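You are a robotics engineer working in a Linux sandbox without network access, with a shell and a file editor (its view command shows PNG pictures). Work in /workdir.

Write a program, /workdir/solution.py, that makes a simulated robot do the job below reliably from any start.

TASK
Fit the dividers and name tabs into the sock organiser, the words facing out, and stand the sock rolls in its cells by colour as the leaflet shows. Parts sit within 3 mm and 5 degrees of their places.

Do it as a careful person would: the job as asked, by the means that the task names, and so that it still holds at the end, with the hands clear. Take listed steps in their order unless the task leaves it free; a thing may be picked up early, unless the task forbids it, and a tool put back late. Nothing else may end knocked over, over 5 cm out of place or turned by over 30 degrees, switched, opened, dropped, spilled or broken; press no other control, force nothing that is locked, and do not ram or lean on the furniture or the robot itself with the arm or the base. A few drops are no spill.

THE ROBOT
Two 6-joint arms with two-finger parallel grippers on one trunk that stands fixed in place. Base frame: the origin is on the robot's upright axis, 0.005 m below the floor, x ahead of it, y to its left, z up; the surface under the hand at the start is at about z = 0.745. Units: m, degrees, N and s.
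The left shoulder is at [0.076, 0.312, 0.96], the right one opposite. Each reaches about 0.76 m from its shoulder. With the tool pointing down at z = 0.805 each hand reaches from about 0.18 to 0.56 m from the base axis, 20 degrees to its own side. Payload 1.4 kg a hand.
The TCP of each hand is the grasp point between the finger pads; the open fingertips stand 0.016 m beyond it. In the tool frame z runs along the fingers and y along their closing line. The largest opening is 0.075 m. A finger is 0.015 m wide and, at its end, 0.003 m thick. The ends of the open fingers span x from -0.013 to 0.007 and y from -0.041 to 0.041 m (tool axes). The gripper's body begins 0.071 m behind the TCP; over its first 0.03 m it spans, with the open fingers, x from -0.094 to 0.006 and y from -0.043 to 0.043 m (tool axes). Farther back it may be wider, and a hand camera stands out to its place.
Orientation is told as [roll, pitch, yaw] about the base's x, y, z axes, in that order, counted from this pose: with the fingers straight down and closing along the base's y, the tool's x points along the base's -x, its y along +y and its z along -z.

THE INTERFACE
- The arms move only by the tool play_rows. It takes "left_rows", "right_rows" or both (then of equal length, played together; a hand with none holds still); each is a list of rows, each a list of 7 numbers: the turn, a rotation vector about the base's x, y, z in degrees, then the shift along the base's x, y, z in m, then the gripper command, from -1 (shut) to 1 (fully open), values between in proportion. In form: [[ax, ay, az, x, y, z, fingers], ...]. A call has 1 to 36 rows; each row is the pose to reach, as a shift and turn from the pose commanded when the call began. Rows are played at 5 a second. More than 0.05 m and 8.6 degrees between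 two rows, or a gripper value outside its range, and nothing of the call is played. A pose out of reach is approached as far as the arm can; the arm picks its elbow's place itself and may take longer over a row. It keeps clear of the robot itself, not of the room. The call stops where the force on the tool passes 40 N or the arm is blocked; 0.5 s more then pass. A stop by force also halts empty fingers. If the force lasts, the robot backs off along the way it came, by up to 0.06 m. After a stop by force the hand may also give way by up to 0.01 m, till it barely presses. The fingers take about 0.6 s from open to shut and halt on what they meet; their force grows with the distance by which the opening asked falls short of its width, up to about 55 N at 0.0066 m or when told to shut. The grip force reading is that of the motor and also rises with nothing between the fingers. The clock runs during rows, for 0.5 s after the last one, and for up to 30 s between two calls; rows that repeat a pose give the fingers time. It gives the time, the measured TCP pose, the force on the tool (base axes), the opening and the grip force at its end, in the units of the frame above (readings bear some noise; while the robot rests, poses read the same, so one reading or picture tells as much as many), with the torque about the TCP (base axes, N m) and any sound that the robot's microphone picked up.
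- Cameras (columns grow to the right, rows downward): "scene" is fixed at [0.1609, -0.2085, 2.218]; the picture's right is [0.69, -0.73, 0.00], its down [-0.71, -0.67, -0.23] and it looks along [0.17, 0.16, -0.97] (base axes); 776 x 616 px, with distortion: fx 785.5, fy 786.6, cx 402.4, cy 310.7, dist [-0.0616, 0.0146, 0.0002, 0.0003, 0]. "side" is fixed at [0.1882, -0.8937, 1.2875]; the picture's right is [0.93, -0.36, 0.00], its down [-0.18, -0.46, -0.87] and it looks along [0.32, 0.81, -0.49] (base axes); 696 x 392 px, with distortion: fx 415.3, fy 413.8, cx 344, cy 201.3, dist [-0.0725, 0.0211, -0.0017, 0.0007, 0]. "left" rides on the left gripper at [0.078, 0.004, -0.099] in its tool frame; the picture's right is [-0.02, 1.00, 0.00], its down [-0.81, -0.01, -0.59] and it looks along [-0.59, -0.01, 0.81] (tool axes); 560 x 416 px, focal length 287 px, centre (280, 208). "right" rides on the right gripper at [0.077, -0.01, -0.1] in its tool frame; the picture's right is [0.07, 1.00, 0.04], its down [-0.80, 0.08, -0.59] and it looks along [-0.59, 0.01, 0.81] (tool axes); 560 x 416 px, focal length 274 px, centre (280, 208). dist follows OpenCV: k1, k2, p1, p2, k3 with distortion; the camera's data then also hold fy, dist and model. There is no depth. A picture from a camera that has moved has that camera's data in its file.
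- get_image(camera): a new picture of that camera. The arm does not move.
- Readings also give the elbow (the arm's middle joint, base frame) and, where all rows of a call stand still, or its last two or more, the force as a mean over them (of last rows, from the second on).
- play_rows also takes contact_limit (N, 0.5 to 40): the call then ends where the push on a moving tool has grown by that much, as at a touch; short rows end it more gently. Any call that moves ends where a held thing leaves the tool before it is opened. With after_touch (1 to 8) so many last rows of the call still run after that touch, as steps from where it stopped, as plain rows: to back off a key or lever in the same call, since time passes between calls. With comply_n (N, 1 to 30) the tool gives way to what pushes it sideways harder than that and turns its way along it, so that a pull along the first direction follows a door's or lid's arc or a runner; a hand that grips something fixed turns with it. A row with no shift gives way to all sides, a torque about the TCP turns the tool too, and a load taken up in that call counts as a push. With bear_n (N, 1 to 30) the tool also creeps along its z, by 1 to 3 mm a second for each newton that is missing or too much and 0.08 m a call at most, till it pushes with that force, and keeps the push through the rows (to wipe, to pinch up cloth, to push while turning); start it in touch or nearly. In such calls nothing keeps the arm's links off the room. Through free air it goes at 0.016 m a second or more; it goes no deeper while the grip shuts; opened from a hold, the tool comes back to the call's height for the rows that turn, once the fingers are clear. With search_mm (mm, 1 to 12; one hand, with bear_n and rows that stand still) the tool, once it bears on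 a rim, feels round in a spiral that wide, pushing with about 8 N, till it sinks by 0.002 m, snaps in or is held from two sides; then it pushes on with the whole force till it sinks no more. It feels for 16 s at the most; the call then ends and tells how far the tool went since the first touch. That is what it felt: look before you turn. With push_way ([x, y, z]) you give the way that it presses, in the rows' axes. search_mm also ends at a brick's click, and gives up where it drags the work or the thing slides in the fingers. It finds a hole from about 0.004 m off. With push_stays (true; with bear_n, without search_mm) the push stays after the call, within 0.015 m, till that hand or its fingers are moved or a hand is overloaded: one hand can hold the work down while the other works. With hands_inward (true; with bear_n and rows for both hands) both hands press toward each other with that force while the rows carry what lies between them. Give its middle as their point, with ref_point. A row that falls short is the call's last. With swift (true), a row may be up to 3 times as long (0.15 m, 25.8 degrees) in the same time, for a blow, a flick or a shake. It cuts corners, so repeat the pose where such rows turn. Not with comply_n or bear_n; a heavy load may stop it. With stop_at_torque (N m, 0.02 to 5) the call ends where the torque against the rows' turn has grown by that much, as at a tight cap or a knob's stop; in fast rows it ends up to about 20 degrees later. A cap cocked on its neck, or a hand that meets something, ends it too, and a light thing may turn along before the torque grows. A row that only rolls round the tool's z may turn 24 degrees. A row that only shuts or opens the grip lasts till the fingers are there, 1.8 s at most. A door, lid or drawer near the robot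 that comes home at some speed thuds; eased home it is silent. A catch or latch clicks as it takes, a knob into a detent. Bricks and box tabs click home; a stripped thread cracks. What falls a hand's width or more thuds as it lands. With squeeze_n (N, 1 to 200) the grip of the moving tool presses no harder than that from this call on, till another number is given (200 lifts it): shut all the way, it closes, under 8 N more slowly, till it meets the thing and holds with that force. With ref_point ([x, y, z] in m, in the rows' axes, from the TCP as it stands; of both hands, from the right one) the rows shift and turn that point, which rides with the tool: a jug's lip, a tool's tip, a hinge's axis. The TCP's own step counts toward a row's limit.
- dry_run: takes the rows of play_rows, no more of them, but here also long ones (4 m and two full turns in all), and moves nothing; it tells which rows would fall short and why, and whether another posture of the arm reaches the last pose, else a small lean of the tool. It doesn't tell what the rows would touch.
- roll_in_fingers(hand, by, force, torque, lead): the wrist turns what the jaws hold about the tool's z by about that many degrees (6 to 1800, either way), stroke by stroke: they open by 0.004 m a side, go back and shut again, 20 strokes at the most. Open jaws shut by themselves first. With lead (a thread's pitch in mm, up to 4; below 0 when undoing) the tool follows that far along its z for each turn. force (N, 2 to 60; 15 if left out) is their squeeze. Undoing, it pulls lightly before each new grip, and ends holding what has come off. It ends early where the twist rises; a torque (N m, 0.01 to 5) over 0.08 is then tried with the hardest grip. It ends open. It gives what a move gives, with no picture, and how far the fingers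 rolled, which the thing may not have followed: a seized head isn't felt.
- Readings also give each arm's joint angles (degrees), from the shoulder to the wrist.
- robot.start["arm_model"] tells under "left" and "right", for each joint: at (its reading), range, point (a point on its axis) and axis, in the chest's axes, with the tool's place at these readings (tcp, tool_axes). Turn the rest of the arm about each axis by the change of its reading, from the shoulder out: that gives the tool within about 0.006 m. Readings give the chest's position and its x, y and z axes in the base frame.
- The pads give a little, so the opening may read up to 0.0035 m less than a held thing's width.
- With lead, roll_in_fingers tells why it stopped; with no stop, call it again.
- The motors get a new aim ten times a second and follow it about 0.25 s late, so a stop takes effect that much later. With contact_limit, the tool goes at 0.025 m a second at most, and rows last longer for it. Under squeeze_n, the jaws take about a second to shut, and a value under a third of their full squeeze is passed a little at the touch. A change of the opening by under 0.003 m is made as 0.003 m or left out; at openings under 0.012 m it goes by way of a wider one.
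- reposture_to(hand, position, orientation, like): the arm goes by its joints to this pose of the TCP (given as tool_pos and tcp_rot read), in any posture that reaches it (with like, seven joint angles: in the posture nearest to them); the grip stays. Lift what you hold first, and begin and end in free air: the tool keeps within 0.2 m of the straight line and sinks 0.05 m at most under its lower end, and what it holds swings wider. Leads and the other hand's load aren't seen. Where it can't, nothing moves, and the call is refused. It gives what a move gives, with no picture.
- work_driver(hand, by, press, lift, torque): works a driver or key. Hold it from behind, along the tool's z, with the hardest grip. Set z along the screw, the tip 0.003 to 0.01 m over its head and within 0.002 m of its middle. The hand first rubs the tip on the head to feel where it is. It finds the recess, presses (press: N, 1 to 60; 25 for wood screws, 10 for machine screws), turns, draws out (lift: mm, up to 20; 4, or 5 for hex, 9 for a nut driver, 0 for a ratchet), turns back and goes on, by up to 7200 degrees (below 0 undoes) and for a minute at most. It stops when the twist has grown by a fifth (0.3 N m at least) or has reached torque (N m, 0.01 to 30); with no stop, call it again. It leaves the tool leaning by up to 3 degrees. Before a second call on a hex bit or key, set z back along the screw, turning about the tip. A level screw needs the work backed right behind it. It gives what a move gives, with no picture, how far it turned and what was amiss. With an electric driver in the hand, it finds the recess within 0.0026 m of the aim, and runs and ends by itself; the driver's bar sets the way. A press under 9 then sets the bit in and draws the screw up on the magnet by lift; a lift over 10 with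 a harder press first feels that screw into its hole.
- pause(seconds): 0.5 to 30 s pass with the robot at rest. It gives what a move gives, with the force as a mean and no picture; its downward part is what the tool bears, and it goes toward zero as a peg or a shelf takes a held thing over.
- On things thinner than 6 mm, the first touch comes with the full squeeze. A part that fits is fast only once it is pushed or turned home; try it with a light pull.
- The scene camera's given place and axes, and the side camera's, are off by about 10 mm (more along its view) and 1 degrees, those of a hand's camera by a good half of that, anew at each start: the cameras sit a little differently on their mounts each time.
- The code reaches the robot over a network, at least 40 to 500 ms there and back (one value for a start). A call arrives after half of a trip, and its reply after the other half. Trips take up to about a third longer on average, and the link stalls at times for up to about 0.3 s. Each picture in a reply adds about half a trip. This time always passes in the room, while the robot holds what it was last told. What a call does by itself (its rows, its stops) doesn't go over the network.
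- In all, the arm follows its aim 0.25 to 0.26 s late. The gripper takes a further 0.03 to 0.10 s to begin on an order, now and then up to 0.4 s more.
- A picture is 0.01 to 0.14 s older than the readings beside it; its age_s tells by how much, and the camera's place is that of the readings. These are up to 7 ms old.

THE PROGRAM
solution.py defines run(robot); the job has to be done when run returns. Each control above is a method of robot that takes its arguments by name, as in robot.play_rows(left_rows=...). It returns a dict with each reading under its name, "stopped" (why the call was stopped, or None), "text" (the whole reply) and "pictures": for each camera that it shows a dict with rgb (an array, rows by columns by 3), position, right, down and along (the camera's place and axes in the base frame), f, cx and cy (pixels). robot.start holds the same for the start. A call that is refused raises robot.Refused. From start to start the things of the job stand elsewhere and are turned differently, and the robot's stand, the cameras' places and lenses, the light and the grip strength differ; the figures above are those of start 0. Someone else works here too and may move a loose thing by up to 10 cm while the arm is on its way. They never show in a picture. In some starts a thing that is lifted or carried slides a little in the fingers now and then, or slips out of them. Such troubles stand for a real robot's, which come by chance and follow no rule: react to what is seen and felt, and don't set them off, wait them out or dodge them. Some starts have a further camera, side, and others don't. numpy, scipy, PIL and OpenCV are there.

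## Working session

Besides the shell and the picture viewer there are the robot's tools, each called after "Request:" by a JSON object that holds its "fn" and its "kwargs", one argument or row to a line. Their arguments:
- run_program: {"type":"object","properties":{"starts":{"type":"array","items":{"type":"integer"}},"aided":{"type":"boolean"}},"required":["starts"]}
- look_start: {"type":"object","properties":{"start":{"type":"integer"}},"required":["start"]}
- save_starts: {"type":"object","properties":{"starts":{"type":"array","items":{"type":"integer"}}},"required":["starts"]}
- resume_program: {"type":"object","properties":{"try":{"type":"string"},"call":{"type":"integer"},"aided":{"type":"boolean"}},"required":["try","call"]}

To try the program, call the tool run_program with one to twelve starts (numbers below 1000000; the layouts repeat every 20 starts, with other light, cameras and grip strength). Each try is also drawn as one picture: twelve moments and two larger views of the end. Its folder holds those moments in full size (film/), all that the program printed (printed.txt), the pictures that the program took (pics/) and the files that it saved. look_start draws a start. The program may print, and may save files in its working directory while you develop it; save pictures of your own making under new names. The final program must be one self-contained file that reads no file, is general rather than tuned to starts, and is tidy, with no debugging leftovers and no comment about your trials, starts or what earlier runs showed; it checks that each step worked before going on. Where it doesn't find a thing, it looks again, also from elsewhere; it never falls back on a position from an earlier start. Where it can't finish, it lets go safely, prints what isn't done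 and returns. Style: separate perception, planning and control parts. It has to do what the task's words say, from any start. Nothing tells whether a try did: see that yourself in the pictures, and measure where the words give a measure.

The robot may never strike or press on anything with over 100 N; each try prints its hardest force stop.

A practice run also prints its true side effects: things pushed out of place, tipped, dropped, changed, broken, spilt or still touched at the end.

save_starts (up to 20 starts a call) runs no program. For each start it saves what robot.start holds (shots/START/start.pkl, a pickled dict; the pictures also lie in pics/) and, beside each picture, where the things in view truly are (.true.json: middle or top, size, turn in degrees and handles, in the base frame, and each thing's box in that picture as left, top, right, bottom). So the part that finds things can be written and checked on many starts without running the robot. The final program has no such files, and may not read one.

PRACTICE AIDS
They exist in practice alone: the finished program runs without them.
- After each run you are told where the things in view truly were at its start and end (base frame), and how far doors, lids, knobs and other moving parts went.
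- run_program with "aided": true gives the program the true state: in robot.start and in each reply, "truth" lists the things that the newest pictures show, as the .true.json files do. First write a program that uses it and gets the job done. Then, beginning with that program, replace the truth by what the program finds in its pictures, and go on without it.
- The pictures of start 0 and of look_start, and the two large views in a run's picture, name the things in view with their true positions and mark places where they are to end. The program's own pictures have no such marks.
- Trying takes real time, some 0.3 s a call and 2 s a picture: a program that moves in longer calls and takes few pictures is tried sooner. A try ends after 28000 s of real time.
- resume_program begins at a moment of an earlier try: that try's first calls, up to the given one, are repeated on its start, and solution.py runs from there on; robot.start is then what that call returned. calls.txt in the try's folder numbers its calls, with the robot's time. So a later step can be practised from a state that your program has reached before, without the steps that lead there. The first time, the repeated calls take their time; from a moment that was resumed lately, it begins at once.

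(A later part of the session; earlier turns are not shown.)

```bash
cd /workdir && cat src/e_fit.py src/f_find.py src/g_calib.py
```

```text
class View:
    """One picture, with its camera's lens and pose and the parts of the robot that may stand in its way."""

    DIRECTIONS = 12

    def __init__(self, picture):
        self.rgb = np.ascontiguousarray(picture["rgb"], dtype=np.uint8)
        self.size = np.array(self.rgb.shape[1::-1])
        self.focal = np.array([picture["f"], picture.get("fy", picture["f"])], float)
        self.centre = np.array([picture["cx"], picture["cy"]]) - 0.5
        self.dist = np.array(picture.get("dist", np.zeros(5)), float)
        axes = np.array([picture["right"], picture["down"], picture["along"]]).T
        self.told = pose(picture["position"], rot(rotvec(axes)))
        self.pose, self.doubt = self.told, spread(0.3, 0.3, 0.3, 0.02, 0.02, 0.02)
        self.blocked = np.zeros(self.rgb.shape[:2], np.uint8)
        self.tones = cv2.GaussianBlur(np.sqrt(self.rgb.astype(np.float32) + 20) * 24, (0, 0), 0.7)
        steps = np.linalg.norm(self.tones[::3, 2:] - self.tones[::3, :-2], axis=2) / 2
        self.grain = max(float(np.median(steps)), 0.6)

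    def pixels(self, local):
        """Picture places of points given in the camera's axes."""
        depth = np.maximum(local[..., 2], 0.01)
        x, y = local[..., 0] / depth, local[..., 1] / depth
        if self.dist.any():
            k1, k2, p1, p2, k3 = self.dist
            r = np.minimum(x * x + y * y, 2.0)
            scale = 1 + r * (k1 + r * (k2 + r * k3))
            x, y = (x * scale + 2 * p1 * x * y + p2 * (r + 2 * x * x),
                    y * scale + 2 * p2 * x * y + p1 * (r + 2 * y * y))
        return np.stack([x, y], axis=-1) * self.focal + self.centre

    def project(self, points):
        return self.pixels(apply(inv(self.pose), points))

    def onto(self, pixels, height):
        """Where the rays through pixels meet a level plane."""
        lens = np.array([[self.focal[0], 0, self.centre[0]], [0, self.focal[1], self.centre[1]], [0, 0, 1]])
        flat = cv2.undistortPoints(np.array(pixels, float).reshape(-1, 1, 2), lens, self.dist)[:, 0]
        rays = np.c_[flat, np.ones(len(flat))] @ self.pose[:3, :3].T
        return self.pose[:3, 3] + rays * ((height - self.pose[2, 3]) / np.minimum(rays[:, 2], -1e-3))[:, None]

    def shows(self, pixels, border=3):
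        inside = np.all((pixels >= border) & (pixels <= self.size - 1 - border), axis=-1)
        at = np.clip(np.rint(pixels), 0, self.size - 1).astype(int)
        return inside & (self.blocked[at[..., 1], at[..., 0]] == 0)

    def sample(self, image, pixels):
        flat = pixels.reshape(len(pixels), -1, 2).astype(np.float32)
        values = cv2.remap(image, flat, None, cv2.INTER_LINEAR, borderMode=cv2.BORDER_REPLICATE)
        return values.reshape(pixels.shape[:-1] + image.shape[2:])

    def silhouette(self, things, grow=0):
        mask = np.zeros(self.rgb.shape[:2], np.uint8)
        for thing in things:
            for piece in thing.shape.pieces:
                local = apply(inv(self.pose) @ thing.pose, piece)
                if local[:, 2].max() > 0.02:
                    corners = np.rint(np.clip(self.pixels(local), -4000, 4000) * 8).astype(np.int32)
                    cv2.fillConvexPoly(mask, cv2.convexHull(corners), 1, shift=3)
        return cv2.dilate(mask, disc(grow)) if grow else mask

    @classmethod
    def bins(cls, along):
        return np.rint(np.arctan2(along[..., 0], -along[..., 1]) / np.pi * cls.DIRECTIONS).astype(int) % cls.DIRECTIONS

    def colours(self):
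        """Hue in degrees, saturation and brightness."""
        return cv2.cvtColor(cv2.GaussianBlur(self.rgb.astype(np.float32) / 255, (0, 0), 0.8), cv2.COLOR_RGB2HSV)

    def edge_maps(self):
        """For each direction of a normal, every pixel's distance to the nearest such edge."""
        smooth = cv2.GaussianBlur(self.tones, (0, 0), 0.7)
        gx, gy = (cv2.Sobel(smooth, cv2.CV_32F, *order) / 8 for order in ((1, 0), (0, 1)))
        xx, xy, yy = (gx * gx).sum(axis=2), (gx * gy).sum(axis=2), (gy * gy).sum(axis=2)
        angle, strength = np.arctan2(2 * xy, xx - yy) / 2, np.sqrt(xx + yy) / self.grain * 50
        edges = cv2.Canny((strength * np.cos(angle)).astype(np.int16), (strength * np.sin(angle)).astype(np.int16),
                          90, 170, L2gradient=True) > 0
        bins = np.rint(angle / np.pi * self.DIRECTIONS * 2).astype(np.int16)
        return np.array([cv2.distanceTransform((~edges | ((bins - 2 * k + 2) % (2 * self.DIRECTIONS) > 4)).astype(np.uint8),
                                               cv2.DIST_L2, 3) for k in range(self.DIRECTIONS)])


def disc(radius):
    return cv2.getStructuringElement(cv2.MORPH_ELLIPSE, (2 * radius + 1, 2 * radius + 1))


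class Sighting:
    """The edges of one thing that one view should show, and the picture's edges found beside them."""

    def __init__(self, view, thing, others, spacing=3.0):
        self.view, self.thing = view, thing
        self.points, self.tangents = thing.shape.edges(apply(inv(thing.pose), view.pose[:3, 3]))
        local, pixels, along = self.seen_from(inv(view.pose) @ thing.pose)
        thinned = np.arange(len(local)) * 0.618034 % 1 < np.linalg.norm(along, axis=1) / spacing
        index = np.flatnonzero(view.shows(pixels) & (local[:, 2] > 0.03) & thinned)
        for other in dict.fromkeys([thing, *others]):
            if len(index):
                extent = view.project(apply(other.pose, other.shape.corners))
                behind = np.all((pixels[index] > extent.min(axis=0) - 2) & (pixels[index] < extent.max(axis=0) + 2), axis=1)
                if behind.any():
                    back = inv(other.pose)
                    behind[behind] = other.shape.hides(apply(back, view.pose[:3, 3]),
                                                       apply(back @ thing.pose, self.points[index[behind]]))
                    index = index[~behind]
        self.points, self.tangents = self.points[index], self.tangents[index]

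    def __len__(self):
        return len(self.points)

    def seen_from(self, relative, every=1):
        """Camera points, pixels and the edges' run in the picture, for one or many poses of the thing in the camera."""
        turn = np.swapaxes(relative[..., :3, :3], -1, -2)
        local = self.points[::every] @ turn + relative[..., None, :3, 3]
        pixels = self.view.pixels(local)
        return local, pixels, self.view.pixels(local + self.tangents[::every] @ turn * Shape.SPACING) - pixels

    def agreement(self, relative, blur, most=160):
        """How well (0 to 1) the edges lie on like edges of the picture, for each of many poses."""
        _, pixels, along = self.seen_from(relative, len(self) // most + 1)
        at = np.clip(np.rint(pixels), 0, self.view.size - 1).astype(int)
        near = 1 / (1 + (self.view.edge_maps[View.bins(along), at[..., 1], at[..., 0]] / blur) ** 2)
        return np.where(self.view.shows(pixels), near, 0.3).mean(axis=-1)

    def measure(self, radius):
        """Finds the strongest steps of colour across each edge point."""
        view = self.view
        _, self.origins, along = self.seen_from(inv(view.pose) @ self.thing.pose)
        along = unit(along)
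        self.normals = along[:, ::-1] * (1, -1)
        offsets = np.arange(-radius - 1.5, radius + 1.6, 0.5)
        line = self.origins[:, None] + offsets[:, None] * self.normals[:, None]
        profile = sum(view.sample(view.tones, line + k * along[:, None]) for k in (-1.3, 0, 1.3)) / 3
        step = np.linalg.norm(profile[:, 3:] - profile[:, :-3], axis=2) / 1.5 / view.grain
        before, here, after = step[:, :-2], step[:, 1:-1], step[:, 2:]
        peaks = np.where((here >= before) & (here > after) & (here > 1.6), here, 0)
        places = offsets[2:-3] + 0.25 + 0.25 * (before - after) / np.minimum(before - 2 * here + after, -1e-6)
        best = np.argsort(-peaks, axis=1)[:, :3]
        self.offsets = np.take_along_axis(places, best, axis=1)
        strength = np.take_along_axis(peaks, best, axis=1)
        self.quality = strength ** 2 / (strength ** 2 + 16)

    def residuals(self, spread):
        """Pixel misses, their weights, and how they change with the camera's pose and with the thing's."""
        relative = inv(self.view.pose) @ self.thing.pose
        local = apply(relative, self.points)
        misses = ((self.view.pixels(local) - self.origins) * self.normals).sum(axis=1)[:, None] - self.offsets
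        weights = self.quality / (1 + (misses / spread) ** 2) ** 2
        pick = np.arange(len(self)), weights.argmax(axis=1)
        across = self.normals * self.view.focal / local[:, 2:]
        pull = np.c_[across, -(across * local[:, :2]).sum(axis=1) / local[:, 2]]
        own = pull @ relative[:3, :3]
        return misses[pick], weights[pick], -np.c_[pull, np.cross(local, pull)], np.c_[own, np.cross(self.points, own)]


def spread(x, y, z, about_x, about_y, about_z):
    """A pose's covariance in its own axes, from deviations in millimetres and degrees."""
    return np.diag(np.square([x * MM, y * MM, z * MM, about_x * DEG, about_y * DEG, about_z * DEG]))


@dataclass
class Fit:
    covariance: dict
    matches: dict

    def support(self, subject=None):
        """The share of the expected edge points that were found, and their number."""
        weights = np.concatenate([[0.0]] + [w for pair, w in self.matches.items() if subject is None or subject in pair])
        return weights.mean(), weights.sum()

    def merit(self, subject=None):
        """How many more edge points were found than clutter would give."""
        share, count = self.support(subject)
        return count - 0.35 * count / max(share, 1e-6)


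def refine(priors, pairs, scenery, radii=(4, 2, 1.5), spacing=3.0):
    """Moves the views and things in priors ({subject: (mean pose, covariance)}) till the edges of the pairs fit."""
    slots = {subject: slice(6 * k, 6 * k + 6) for k, subject in enumerate(priors)}
    size = 6 * len(slots)
    for radius in radii:
        sightings = [s for s in (Sighting(view, thing, scenery, spacing) for view, thing in pairs) if len(s)]
        for s in sightings:
            s.measure(radius)
        for width in np.array([1, 0.8, 0.6, 0.5, 0.5]) * radius + 0.25:
            normal, slope, matches = np.zeros((size, size)), np.zeros(size), {}
            for subject, (mean, covariance) in priors.items():
                weight = np.linalg.inv(covariance)
                normal[slots[subject], slots[subject]] = weight
                slope[slots[subject]] = weight @ between(mean, subject.pose)
            for s in sightings:
                misses, weights, *changes = s.residuals(width)
                matches[s.view, s.thing] = weights
                jacobian = np.zeros((len(s), size))
                for subject, change in zip((s.view, s.thing), changes):
                    if subject in slots:
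                        jacobian[:, slots[subject]] = change
                weighted = jacobian.T * weights / width ** 2
                normal += weighted @ jacobian
                slope += weighted @ misses
            step = -np.linalg.solve(normal, slope)
            for subject, slot in slots.items():
                subject.pose = nudged(subject.pose, step[slot])
    covariance = np.linalg.inv(normal)
    return Fit({subject: covariance[slot, slot] for subject, slot in slots.items()}, matches)


def search(subject, guesses, jitter, sightings, blurs, keep=4):
    """The few best of many guessed poses of a view or thing, improved by shaking them ever less."""
    rng = np.random.default_rng(len(guesses))
    root = np.linalg.cholesky(jitter)
    sightings = [s for s in sightings if len(s)]
    total = sum(map(len, sightings))

    def score(poses, blur):
        return sum((len(s) * s.agreement(inv(poses) @ s.thing.pose if s.view is subject else inv(s.view.pose) @ poses,
                                         blur, 1 + 200 * len(s) // total) for s in sightings), np.zeros(poses.shape[:-2]))

    scores = np.concatenate([score(guesses[k:k + 1000], blurs[0]) for k in range(0, len(guesses), 1000)])
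    best = guesses[np.argsort(-scores)[:10 * keep]]
    for blur, count in zip(blurs, np.geomspace(8 * keep, keep, len(blurs)).round().astype(int)):
        for _ in range(2):
            steps = rng.normal(size=(len(best), 24, 6)) @ root.T * blur / blurs[0]
            steps[:, 0] = 0
            brood = nudged(best[:, None], steps)
            scores = score(brood, blur)
            best = brood[np.arange(len(best)), scores.argmax(axis=1)]
        best = best[np.argsort(-scores.max(axis=1))[:count]]
    return best


def sweep(shape, turns, places, views, blur, colour=None):
    """How well a shape fits the views, for each of many rotations (rows) at each of many nearby places (columns)."""
    centre, scores = places.mean(axis=0), np.zeros((len(turns), len(places)), np.float32)
    for view in views:
        toward, spots = view.pose[:3, 3] - centre, view.project(places)
        scale = view.focal[0] / max(apply(inv(view.pose), centre)[2], 0.08)
        miss, reach = max(blur * scale, 1.2), min(1.5 * shape.radius * scale, 500)
        step = max(int(miss * 0.7), 1)
        low = np.floor(np.maximum(spots.min(axis=0) - reach, -300))
        high = np.clip(spots.max(axis=0) + reach, low + 9, view.size + 300)
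        window = np.stack(np.meshgrid(*(np.arange(a, max(b, a + 9), step) for a, b in zip(low, high))), axis=-1)
        at = np.clip(window, 0, view.size - 1).astype(int)
        maps = 1 / (1 + (view.edge_maps[:, at[..., 1], at[..., 0]] / miss) ** 2)
        if colour:
            maps = np.concatenate([maps, likeness(view.colours[at[..., 1], at[..., 0]], colour)[None]])
        values = (np.where(view.shows(window), maps, 0.4) * 255).astype(np.uint8).ravel()

        def address(pixels):
            return (np.rint(pixels / step) @ (1, window.shape[1])).astype(np.int32)

        shifts, which = np.unique(address(spots - view.project(centre)), return_inverse=True)
        batch = max(1, 40000 // len(shifts))
        for first in range(0, len(turns), batch):
            some = turns[first:first + batch]
            aspects = np.array([shape.aspect(int(index)) for index in (toward @ some @ Shape.OUTLOOKS.T).argmax(axis=1)])
            points, tangents, skin = np.moveaxis(aspects @ np.swapaxes(some, 1, 2)[:, None], 1, 0)
            pixels = view.project(centre + points)
            layers = View.bins(view.project(centre + points + tangents * MM) - pixels)
            if colour:
                pixels = np.concatenate([pixels, view.project(centre + skin[:, ::3])], axis=1)
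                layers = np.concatenate([layers, np.full_like(layers[:, ::3], View.DIRECTIONS)], axis=1)
            probes = (address(pixels - low) + layers * maps[0].size).astype(np.int32)
            found = values.take(probes[..., None] + shifts, mode="clip").sum(axis=1, dtype=np.uint16)
            scores[first:first + batch] += found[:, which] / np.float32(255 * probes.shape[1] * len(views))
    return scores


def locate_scene_camera(view, tray, organiser):
    """Finds the tray in a fixed camera's picture and sets that camera's pose in the tray's frame."""
    told = view.told
    usual = level(0.45, 0.02, 0.745, 0)
    things = [tray, organiser]
    grid = np.array(list(itertools.product(np.arange(-0.16, 0.16, 0.008), np.arange(-0.2, 0.2, 0.008), np.arange(-15, 16, 1.5) * DEG)))
    places = usual @ pose(np.c_[grid[:, :2], np.zeros(len(grid))], rot(grid[:, 2:] * Z))
    whole = Thing("tray", Shape(TRAY.pieces + ORGANISER.pieces), usual)
    results = []
    for place in search(whole, places, spread(3, 3, 8, 0.1, 0.1, 0.5), [Sighting(view, whole, [], 4)], (4, 2.5, 1.5)):
        view.pose = mean = inv(place) @ told
        fit = refine({view: (mean, spread(25, 25, 25, 1, 1, 1))}, [(view, thing) for thing in things], things, (4, 2.5, 1.5, 1), 2)
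        results.append((fit.support()[0], view.pose))
    support, view.pose = max(results, key=lambda r: r[0])
    return support


def locate_hand_camera(view, covariance, landmarks, scenery):
    """Corrects a view's expected pose by the things whose places are known."""
    def fit_from(guess):
        view.pose = guess
        return refine({view: (expected, 4 * covariance)}, [(view, thing) for thing in landmarks], scenery, (4, 2.5, 1.5, 1), 4), view.pose

    expected, doubt = view.pose, np.sqrt(np.diag(covariance))
    sightings = [Sighting(view, thing, scenery, 6) for thing in landmarks]
    results = [fit_from(expected)]
    if results[0][0].support()[0] < 0.5 or (doubt[:3].max() / 0.2 + doubt[3:].max()) * view.focal[0] > 2.5:
        steps = np.random.default_rng(0).multivariate_normal(np.zeros(6), 3 * covariance, 5000)
        results += map(fit_from, search(view, nudged(expected, steps), covariance / 9, sightings, (6, 4, 2.5, 1.5), 3))
    fit, view.pose = max(results, key=lambda result: result[0].support()[0])
    return fit


def follow(thing, views, scenery, doubt):
    """Finds a thing near the pose in which it is expected."""
    def fit_from(guess):
        thing.pose = guess
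        return refine({thing: (expected, doubt)}, [(view, thing) for view in views], scenery, (4, 2.5, 1.5)), thing.pose

    expected = thing.pose
    steps = np.random.default_rng(0).multivariate_normal(np.zeros(6), doubt, 1500)
    guesses = search(thing, nudged(expected, steps), doubt / 9, [Sighting(view, thing, scenery) for view in views], (5, 3, 1.5), 3)
    fit, thing.pose = max(map(fit_from, [expected, *guesses]), key=lambda result: result[0].merit())
    return fit


class Calibration:
    """Learns from located pictures where an arm's tool and camera truly are, in the tray's frame.

    Its unknowns: the pose of the arm's foot, the camera's seat, and each joint's zero, sag, play and ripple.
    """

    FOOT, SEAT, ZERO, SAG, PLAY, SINE, COSINE = (slice(6 * k, 6 * k + 6) for k in range(7))
    MASSES = (0.0, 1.5, 1.0, 0.5, 0.4, 0.7)
    USUAL = np.r_[0, 0, 0, 0, -0.9, np.zeros(14), 0.045, 0, 0.62, 0.8, 0, -0.1, np.zeros(17)] * DEG
    DOUBT = np.r_[np.array([16, 14, 14]) * MM, np.array([0.2, 0.35, 1.2]) * DEG,
                  np.array([4, 4, 9]) * MM, np.array([0.4, 0.4, 0.4]) * DEG,
                  np.array([0.1, 0.35, 0.4, 2.4, 1.3, 2.6]) * DEG, np.array([0.01, 0.02, 0.02, 0.2, 0.2, 0.01]) * DEG,
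                  np.array([0.04, 0.02, 0.02, 0.02, 0.02, 0.04]) * DEG, np.tile([0.02, 0.09, 0.04, 0.1, 0.03, 0.04], 2) * DEG]
    SCATTER = spread(0.45, 0.45, 0.35, 0.06, 0.06, 0.07)

    def __init__(self, kinematics, base, seat):
        self.kinematics, self.first_foot, self.first_seat = kinematics, base @ pose(kinematics.foot), seat
        self.values, self.covariance = self.USUAL.copy(), np.diag(self.DOUBT ** 2)
        self.pictures = []

    def _base(self, values):
        return nudged(self.first_foot, values[..., self.FOOT]) @ pose(-self.kinematics.foot)

    @property
    def base(self):
        """The frame in which the arm's readings hold."""
        return self._base(self.values)

    @property
    def seat(self):
        """The camera's pose in the tool's frame."""
        return nudged(self.first_seat, self.values[self.SEAT])

    def _loads(self, q):
        frames = self.kinematics.frames(q)
        middles = [(a[..., :3, 3] + b[..., :3, 3]) / 2 for a, b in zip(frames, frames[1:])]
        middles[5] = frames[5][..., :3, 3] - 0.08 * frames[5][..., :3, 2]
        loads = []
        for j, axis in enumerate(Kinematics.AXES):
            lever = sum(m * (c - frames[j][..., :3, 3]) for m, c in zip(self.MASSES[j:], middles[j:]))
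            loads.append((np.cross(lever, -9.81 * Z) * (frames[j][..., :3, :3] @ axis)).sum(axis=-1))
        return np.stack(loads, axis=-1)

    def _errors(self, values, q, play=0.0):
        return (values[..., self.ZERO] + values[..., self.SAG] * self._loads(q) + values[..., self.PLAY] * play
                + values[..., self.SINE] * np.sin(2 * q) + values[..., self.COSINE] * np.cos(2 * q))

    def _tool(self, values, q, play):
        return self._base(values) @ self.kinematics.forward(q + self._errors(values, q, play))

    def _cameras(self, q, play):
        """The camera's poses at readings q, and their change with each unknown."""
        values = (self.values + np.vstack([0 * self.DOUBT, np.diag(self.DOUBT) * 0.01]))[:, None]
        cameras = self._tool(values, q, play) @ nudged(self.first_seat, values[..., self.SEAT])
        return cameras[0], np.moveaxis(between(cameras[0], cameras[1:]), 0, -1) / (self.DOUBT * 0.01)

    def tool(self, q, play=0.0):
        return self._tool(self.values, q, play)

    def frames(self, q):
        return [self.base @ frame for frame in self.kinematics.frames(q + self._errors(self.values, q))]

    def camera(self, q, play):
        """The camera's expected pose and its covariance."""
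        (camera,), (change,) = self._cameras(q[None], play)
        return camera, change @ self.covariance @ change.T + self.SCATTER

    def worth(self, q):
        """How much a picture from each of these postures would teach."""
        changes = self._cameras(q, 0.0)[1]
        return np.linalg.slogdet(changes @ self.covariance @ np.swapaxes(changes, 1, 2) + self.SCATTER)[1]

    def joints(self, tools):
        """The readings at which the tool truly has these poses, and the room left to the arm's limits."""
        true, reached = self.kinematics.inverse(inv(self.base) @ tools)
        q = true - self._errors(self.values, true - self.values[self.ZERO])
        return q, np.where(reached, self.kinematics.room(q), -1.0)

    def learn_picture(self, q, play, camera, covariance):
        self.pictures.append((q, play, camera, np.linalg.inv(covariance + self.SCATTER)))
        self._solve()

    def _solve(self):
        q, play, seen, weights = map(np.array, zip(*self.pictures))
        for turn in range(3):
            normal = np.diag(self.DOUBT ** -2.0)
            slope = normal @ (self.USUAL - self.values)
            cameras, changes = self._cameras(q, play)
            misses = between(cameras, seen)
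            trust = 1 / (1 + min(turn, 1) * np.einsum("ni,nij,nj->n", misses, weights, misses) / 25)
            weighted = np.swapaxes(changes, 1, 2) @ weights * trust[:, None, None]
            normal += (weighted @ changes).sum(axis=0)
            slope += np.einsum("nij,nj->i", weighted, misses)
            self.covariance = np.linalg.inv(normal)
            self.values = self.values + self.covariance @ slope
```

```bash
cd /workdir && cat src/h_space.py src/i_plan.py src/j_goal.py
```

```text
# =============================================================================
# Planning: free space, routes and places to look from
# =============================================================================

class Ground:
    """For every height, how far each spot is sideways from the things that stand higher."""

    CELL = 1.5 * MM
    CORNER, CELLS = np.array([-0.3, -0.66]), np.array([480, 880])

    def __init__(self, things):
        self.heights = np.full(self.CELLS, TABLE, np.float32)
        for thing in things:
            for piece, planes in zip(thing.shape.pieces, thing.shape.planes):
                self._raise(apply(thing.pose, piece), planes @ inv(thing.pose))

    def _raise(self, corners, planes):
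        low, high = self.cell(corners.min(axis=0)), self.cell(corners.max(axis=0))
        window = tuple(slice(a, b + 1) for a, b in zip(low, high))
        spots = np.moveaxis(np.mgrid[window], 0, -1) * self.CELL + self.CORNER
        slack = 0.5 * self.CELL * np.hypot(planes[:, 0], planes[:, 1])
        upward = planes[:, 2] >= 0
        at = (slack - spots @ planes[:, :2].T - planes[:, 3]) / (planes[:, 2] + np.where(upward, 1e-6, -1e-6))
        top, bottom = at[..., upward].min(axis=-1), at[..., ~upward].max(axis=-1)
        self.heights[window] = np.maximum(self.heights[window], np.where(top >= bottom, top, TABLE))

    def cell(self, points):
        index = np.clip(np.rint((points[..., :2] - self.CORNER) / self.CELL), 0, self.CELLS - 1).astype(int)
        return index[..., 0], index[..., 1]

    def height(self, points):
        return self.heights[self.cell(points)]

    def _layers(self):
        levels = np.rint(self.heights / MM)
        steps = np.unique(levels)
        layers = [cv2.convertScaleAbs(cv2.distanceTransform((levels < step).astype(np.uint8), cv2.DIST_L2, 5), alpha=4)
                  for step in steps]
        return steps * MM, np.array(layers + [np.full_like(layers[0], 255)])

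    def clearance(self, points, headroom):
        """Each point's sideways distance from whatever comes within the headroom below it."""
        steps, layers = self._layers
        return layers[(np.searchsorted(steps, points[..., 2] - headroom), *self.cell(points))] * (self.CELL / 4)

    def open_to(self, eyes, target):
        """Which of the eyes have a free line of sight to a point."""
        along = target + unit(eyes - target)[..., None, :] * np.arange(3, 150, 2)[:, None] * MM
        return np.all(self.height(along) < along[..., 2], axis=-1)


@functools.cache
def finger_points():
    """Points on both shut fingers, close together near their ends, and the way that each goes as they open."""
    fine, coarse = FINGERS[1].skin(0.004), FINGERS[1].skin(0.009)
    one = np.concatenate([fine[fine[:, 2] > -0.02], coarse[coarse[:, 2] <= -0.02]])
    return np.concatenate([one, one * (1, -1, 1)]), np.repeat([Y / 2, -Y / 2], len(one), axis=0)


def body_points(seat):
    """Points on the palm and the camera, in the tool's axes."""
    return np.concatenate([PALM.skin(0.018), apply(seat, LENS.skin(0.01)), np.linspace((0, 0, -0.12), seat[:3, 3], 8)])


def arm_balls(frames):
    """Centres of balls of 55 mm radius that together cover an arm and its hand."""
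    at = [frame[..., :3, 3] for frame in frames]
    forearm = (frames[2] @ (0.06, 0, 0.06, 1))[..., :3]
    links = [np.linspace(a, b, n, axis=-2) for a, b, n in ((at[1], at[2], 6), (forearm, at[3], 5), (at[4], at[5], 2))]
    hand = np.array([(-44, 0, -150), (-50, 30, -75), (-50, -30, -75), (-10, 0, -25), (45, 0, -110)]) * MM
    return np.concatenate(links + [carried(frames[6], hand)], axis=-2)


class Space:
    """The room that one arm has among the things, the robot's shelf and the other arm.

    The leaflet and other things stand beyond the tray, so the tool passes FRONT only straight toward a part.
    """

    LEAST_ROOM = 2.5 * DEG
    FRONT = 0.2

    def __init__(self, calibration, ground, others=np.zeros((0, 3))):
        self.calibration, self.ground, self.others = calibration, ground, cKDTree(others)

    def finger_clearance(self, tools, opening, headroom=1.5 * MM):
        shut, outward = finger_points()
        return self.ground.clearance(carried(tools, shut + np.multiply.outer(opening, outward)), headroom).min(axis=-1)

    def body_clearance(self, tools, headroom=1.5 * MM):
        """The palm's and the camera's least distance from anything, less an allowance for their rough shapes."""
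        points = carried(tools, body_points(self.calibration.seat))
        low, high = SHELF.bounds[0]
        by_base = apply(inv(self.calibration.base), points)
        to_shelf = np.maximum(low - by_base, by_base - high).max(axis=-1)
        to_stem = np.hypot(*np.moveaxis(by_base[..., :2] - self.calibration.kinematics.foot[:2], -1, 0)) - 0.06
        to_front = np.maximum(tools[..., 0, 3:], self.FRONT + 0.02) + 0.05 - points[..., 0]
        around = [self.ground.clearance(points, headroom + 5 * MM), to_shelf - 6 * MM, to_stem - 6 * MM, to_front]
        return np.min(around, axis=(0, -1)) - 4 * MM

    def arm_clearance(self, q, load=np.zeros((0, 3))):
        """The least distance of this arm, and of its load's points, from the other arm."""
        frames = self.calibration.frames(q)
        balls = np.concatenate([arm_balls(frames), carried(frames[6], load[::8])], axis=-2)
        return self.others.query(balls)[0].min(axis=-1) - 0.115

    def clearance(self, q, opening, load=np.zeros((0, 3)), headroom=10 * MM):
        tools = self.calibration.tool(q)
        of_load = self.ground.clearance(carried(tools, load), headroom).min(axis=-1, initial=1.0)
        return np.min([self.finger_clearance(tools, opening, headroom), self.body_clearance(tools, headroom), of_load,
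                       self.arm_clearance(q, load), self.FRONT + 0.035 - tools[..., 0, 3]], axis=0)

    def gate(self, tool):
        """The pose from which a tool goes straight out to one beyond the front, or None if there is no need."""
        if tool[0, 3] < self.FRONT + 0.01:
            return None
        inward = (apply(self.calibration.base, self.calibration.kinematics.foot) - tool[:3, 3]) * (1, 1, 0)
        return shifted(tool, inward / inward[0] * (self.FRONT - tool[0, 3]) + 0.015 * Z)

    def route(self, start, goal, opening, load):
        """Joint vectors that lead freely to the goal: straight if it can be, else over raised or drawn-in postures."""
        limits = self.calibration.kinematics.limits + (self.LEAST_ROOM, -self.LEAST_ROOM)

        def raised(q, shoulder, elbow=0):
            return np.clip(q + np.array([0, -shoulder, elbow, (shoulder - elbow) / 2, 0, 0]) * DEG, *limits.T)

        middle = (start + goal) / 2
        ways = [[goal]]
        for up, fold in ((4, 0), (8, 0), (4, -10), (14, 2), (-5, -25), (22, 8), (15, -15), (35, 25), (45, 20)):
            ways += [[raised(middle, up, fold), goal], [raised(start, up, fold), raised(goal, up, fold), goal]]
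        aloft = [q * (1, 0, 0, 0, 0, 1) + np.radians([0, 5, -15, -20, 0, 0]) for q in (start, goal)]
        ways += [aloft + [goal], [raised(start, 6)] + aloft + [raised(goal, 6), goal]]
        ends = self.calibration.tool(np.array([start, goal]))
        best = (0.0, None)
        for way in ways:
            q = np.concatenate([np.linspace(a, b, int(np.abs(b - a).max() / DEG / 1.5) + 2)[1:] for a, b in zip([start] + way, way)])
            distances, angles = gap(ends[:, None], self.calibration.tool(q))
            share = np.clip((distances + 0.1 * angles).min(axis=0) / 0.05, 0, 1)
            q, share = q[share > 0.25], share[share > 0.25]
            if not len(q):
                return way
            safety = (self.clearance(q, opening, load, share[:, None] * 16 * MM) / (share * 16 * MM)).min()
            if safety >= 1:
                return way
            best = max(best, (safety, way), key=lambda option: option[0])
        return best[1] if best[0] > 0.3 else None

    def viewpoints(self, target, distances, rng, count=3000):
        """Postures, and their cameras' poses, that show a point in the free part of the picture."""
        rise, around = np.arcsin(rng.uniform(0.45, 1, count)), rng.uniform(0, 2 * np.pi, count)
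        turns = (rot(around[:, None] * Z) @ rot(-(np.pi / 2 + rise)[:, None] * Y)
                 @ rot(rng.uniform(0, 2 * np.pi, (count, 1)) * Z))
        cameras = pose(target - turns[:, :, 2] * rng.uniform(*distances, (count, 1)), turns @ rot(-rng.uniform(14, 22, (count, 1)) * DEG * X))
        q, room = self.calibration.joints(cameras @ inv(self.calibration.seat))
        usable = (room > 2 * self.LEAST_ROOM) & (q[:, 1] > -25 * DEG) & (abs(q[:, 4]) < 55 * DEG)
        usable &= (q[:, 0] * np.sign(self.calibration.kinematics.foot[1]) > -78 * DEG) & self.ground.open_to(cameras[:, :3, 3], target)
        return q[usable], cameras[usable]

    def first_clear(self, q, opening, margin):
        """The first of the postures that keeps this far from everything."""
        for first in range(0, len(q), 40):
            batch = q[first:first + 40]
            clear = self.clearance(batch, opening, headroom=margin) > margin
            if clear.any():
                return batch[clear.argmax()]
        return None


# =============================================================================
# Planning: grips, and moves that bring a part to its place
# =============================================================================

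def pinches(shape, closing, angles, spots, ahead=6):
    """Tool poses, widths and weaknesses of grips that close along one axis of a part, with some spots ahead of the TCP."""
    forward = -Z if closing[2] == 0 else Y
    turns = np.c_[np.cross(closing, forward), closing, forward] @ rot(np.multiply.outer(angles, Y) * DEG)
    grips = (pose(spots[:, None] * MM, turns) @ pose(-ahead * MM * Z)).reshape(-1, 4, 4)
    width, skin, holds = np.ptp(shape.corners @ closing), shape.skin(0.002), []
    for side in (-1, 1):
        flat = carried(inv(grips), skin[skin @ closing * side > width / 2 - 0.3 * MM])[..., ::2] / MM
        touched = np.all((flat > (-8, -12)) & (flat < (5.5, 14.5)), axis=-1, keepdims=True)
        count = touched.sum(axis=1, keepdims=True) + 1e-9
        scatter = ((flat - (flat * touched).sum(axis=1, keepdims=True) / count) ** 2 * touched / count).sum(axis=(1, 2))
        holds.append(np.sqrt(scatter) + 1e-3)
    hold = np.min(holds, axis=0)
    weakness = (4 / hold) ** 2 + (np.linalg.norm(grips[:, :3, 3], axis=1) / 0.06) ** 2
    return grips[hold > 2.4], np.full(len(grips), width)[hold > 2.4], weakness[hold > 2.4]


class Handling:
    """How one kind of part may be held and set down.

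    twins: the turns that leave it looking the same; rests: the rotations in which it lies still on a flat top;
    lift: how far it has to rise to be free; releases: the heights and leans from which it may be let go, with their costs.
    """

    def __init__(self, families, twins, rests, lift, releases, squeeze):
        self.grips, self.widths, self.weakness = map(np.concatenate, zip(*families))
        self.twins, self.rests, self.lift, self.releases, self.squeeze = pose(rotation=twins), rests, lift, releases, squeeze


@functools.cache
def handling(shape):
    def falls(*heights):
        return [(height * MM, 0.0, (height / 8) ** 2) for height in heights]

    upright = np.eye(3)[None]
    if shape is ROLL:
        angles = np.r_[-90:-69:10, -65:-29:5, -20:41:10]
        return Handling([pinches(ROLL, Y, angles, lattice([0], [0], [25, 22, 18, 8]))], spun(rot([0 * X, np.pi * X]), 10),
                        np.concatenate([upright, spun(rot(X * np.pi / 2), 45, 180)]), 0.072, falls(0, 3), 20)
    if shape is TAB:
        angles = np.r_[-180:-60:15, -60:-30:5, -30:30:15, 30:60:5, 60:180:15]
        families = [pinches(TAB, s * X, angles, lattice([0], [-4, -2, -0.7, 0.7, 2, 4], [2, 5, 7, 9]), 16) for s in (-1, 1)]
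        families += [pinches(TAB, s * Y, np.arange(0, 360, 10), lattice([-9, 0, 9], [0], [6])) for s in (-1, 1)]
        return Handling(families, upright, spun(rot([X * np.pi / 2, -X * np.pi / 2]), 45), 0.045, falls(0, 3, 6, 9), 25)
    along = np.arange(-80, 81, 10)
    families = [pinches(shape, Y, np.arange(-60, 41, 10), lattice(along, [0], [8, 14]))]
    leaning = [(0.028, lean * DEG, 3 + abs(lean) / 2) for lean in (-7, -4, 4, 7)]
    return Handling(families, spun(upright, 180), upright[:0], 0.052, falls(0) + leaning, 200)


@dataclass
class Stance:
    """Where a tool takes or leaves a part, how wide its fingers are there, and the free pose above."""
    cost: float
    tool: np.ndarray
    opening: float
    hover: np.ndarray


@dataclass
class Move:
    arm: object
    grip: np.ndarray
    width: float
    take: Stance
    leave: Stance
    place: np.ndarray


def stances(space, ways, grips, widths, place, releases=((0.0, 0.0, 0.0),), twins=None):
    """The best stance for each grip of a part at a place, as one stance of arrays; impossible ones cost infinitely."""
    heights, leans, fees = np.transpose(releases)[:, :, None, None, None]
    tools = shifted(place @ pose(rotation=rot(X * leans)), heights * Z) @ (ways.twins if twins is None else twins)[:, None] @ grips
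    closing = tools[..., :3, 1]
    hovers = shifted(tools, unit(Z - closing[..., 2:] * closing) * (ways.lift - heights))
    costs = fees[..., 0] + 0.5 * (1 + tools[..., 2, 2]) + 3 * closing[..., 2] ** 2
    openings = np.broadcast_to(widths, costs.shape).copy()
    fit = (tools[..., 2, 2] < -0.3) & (abs(closing[..., 2]) < 0.72)

    def demand(leeway, least, ample):
        costs[fit] += (ample / np.maximum(leeway, least)) ** 2
        fit[fit] = leeway > least

    if fit.any():
        q, room = space.calibration.joints(np.array([tools[fit], hovers[fit]]))
        demand(np.where(np.abs(q[0] - q[1]).max(axis=1) < 40 * DEG, room.min(axis=0), -1), Space.LEAST_ROOM, 4 * DEG)
    demand(space.body_clearance(tools[fit]), MM, 2 * MM)
    demand(space.finger_clearance(tools[fit], openings[fit]), MM, 1.5 * MM)
    choices = np.minimum(openings[fit] + 2 * MM * np.array([[10], [7], [4.5], [3]]), WIDEST)
    lane = np.array([tools[fit], 0.7 * tools[fit] + 0.3 * hovers[fit]])
    slack = np.array([np.minimum(space.finger_clearance(lane, wide).min(axis=0), (wide - openings[fit]) / 2) for wide in choices])
    openings[fit] = choices[slack.argmax(axis=0), np.arange(slack.shape[1])]
    demand(slack.max(axis=0), MM, 3 * MM)
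    costs = np.where(fit, costs, np.inf).reshape(-1, len(grips))
    best = costs.argmin(axis=0), np.arange(len(grips))
    return Stance(*(values.reshape(costs.shape + values.shape[3:])[best] for values in (costs, tools, openings, hovers)))


def one_of(many, index):
    return Stance(many.cost[index], many.tool[index], many.opening[index], many.hover[index])


class Planner:
    """Finds the next move that brings a part toward its place, by way of resting places if one grip won't do."""

    PER_MOVE = 3.0

    def __init__(self, part, spaces):
        self.part, self.spaces, self.ways = part, spaces, handling(part.shape)
        self.ground = next(iter(spaces.values())).ground
        self.weakness = np.array([self.ways.weakness + self._fouls(space) for space in spaces.values()])
        self.takes = self._stances(part.pose)

    def _fouls(self, space):
        points = carried(self.ways.grips, body_points(space.calibration.seat))
        gaps = self.part.shape.distance(points.reshape(-1, 3), 0.02).reshape(points.shape[:2])
        return np.where(gaps.min(axis=1) > 0.01, 0, np.inf)

    def _stances(self, place, *releases):
        return [stances(space, self.ways, self.ways.grips, self.ways.widths, place, *releases) for space in self.spaces.values()]

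    @staticmethod
    def _costs(of_arms):
        return np.array([many.cost for many in of_arms])

    def can_take(self):
        return np.isfinite(self._costs(self.takes) + self.weakness).any()

    def resting_places(self, count=6):
        """Poses in which the part could lie on well spread, roomy spots of the tray."""
        spots = lattice(np.arange(-0.13, 0.131, 0.005), np.arange(-0.39, 0.391, 0.005), [0.0])
        room = self.ground.clearance(spots, -MM) - np.linalg.norm(self.part.shape.corners[:, :2], axis=1).max()
        apart, places = np.full(len(spots), 0.2), []
        for _ in range(count):
            best = np.argmax(np.minimum(room, 0.028) * apart * (1 - abs(spots[:, 1]) - spots[:, 0]))
            apart = np.minimum(apart, np.linalg.norm(spots - spots[best], axis=1))
            for turn in self.ways.rests:
                place = pose(spots[best] - (self.part.shape.corners @ turn[2]).min() * Z, turn)
                if self.ground.clearance(apply(place, self.part.shape.skin(0.006)), -MM).min() > 6 * MM:
                    places.append(place)
        return places

    def _best_move(self, places, leaves, onward):
        totals = (self._costs(self.takes) + self.weakness + np.array([self._costs(many) for many in leaves])
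                  + np.reshape(onward, (-1, 1, 1)))
        place, arm, grip = np.unravel_index(totals.argmin(), totals.shape)
        return totals.min(), Move(list(self.spaces)[arm], self.ways.grips[grip], self.ways.widths[grip],
                                  one_of(self.takes[arm], grip), one_of(leaves[place][arm], grip), places[place])

    def move_to(self, goal, spare_places):
        places, leaves = [goal], [self._stances(goal, self.ways.releases)]
        cost, move = self._best_move(places, leaves, [0])
        floor = sum((self._costs(ends) + self.weakness).min() for ends in (self.takes, leaves[0]))
        if cost > floor + self.PER_MOVE:
            for place in spare_places + self.resting_places():
                places.append(place)
                leaves.append(self._stances(place, self.ways.releases[:None if len(places) <= len(spare_places) + 1 else 1]))
            costs = np.array([self._costs(many) for many in leaves])
            onward = np.r_[0, np.full(len(places) - 1, np.inf)]
            for _ in range(2):
                in_hand = (costs + onward[:, None, None]).min(axis=0) + self.weakness + self.PER_MOVE
                onward = np.minimum(onward, (costs + in_hand).min(axis=(1, 2)))
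            cost, move = self._best_move(places, leaves, onward)
        log("plan", self.part, round(cost, 2), "floor", round(floor, 2))
        return move if np.isfinite(cost) else None


@dataclass(eq=False)
class Slot:
    """One place that the leaflet shows, in the organiser's frame."""
    name: str
    shape: Shape
    colour: str
    pose: np.ndarray


def leaflet():
    """The leaflet's steps in their order; the slots of one step may be filled in any order."""
    columns = (("left", PITCH), ("middle", 0.0), ("right", -PITCH))
    steps = [[Slot(f"{name} short divider", SHORT_DIVIDER, "", level(x * MM, 0, 0.03, np.pi / 2))
              for name, x in zip(("far", "middle", "near"), ROW_GAPS[::-1])],
             [Slot(f"{name} long divider", LONG_DIVIDER, "", level(0, y * MM, 0.03, 0))
              for name, y in zip(("left", "right"), COLUMN_GAPS[::-1])],
             [Slot(f"{colour} name tab", TAB, colour, level(-0.1355, y * MM, 0.0437, -np.pi / 2))
              for colour, (_, y) in zip(("yellow", "orange", "green"), columns)]]
    for (name, y), far, near in zip(columns, ("blue", "red", "teal"), ("yellow", "white", "pink")):
        steps.append([Slot(f"{colour} sock roll in row {row + 1} of the {name} column", ROLL, colour,
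                           level((1.5 - row) * PITCH * MM, y * MM, 0.039, 0)) for row, colour in enumerate((far, far, near, near))])
    return steps


def perches():
    """The poses in which a tab hangs on one of the tray's posts."""
    return [level(x * MM, y * MM, 0.0174, s * np.pi / 2) for x, y in POSTS for s in (-1, 1)]
```

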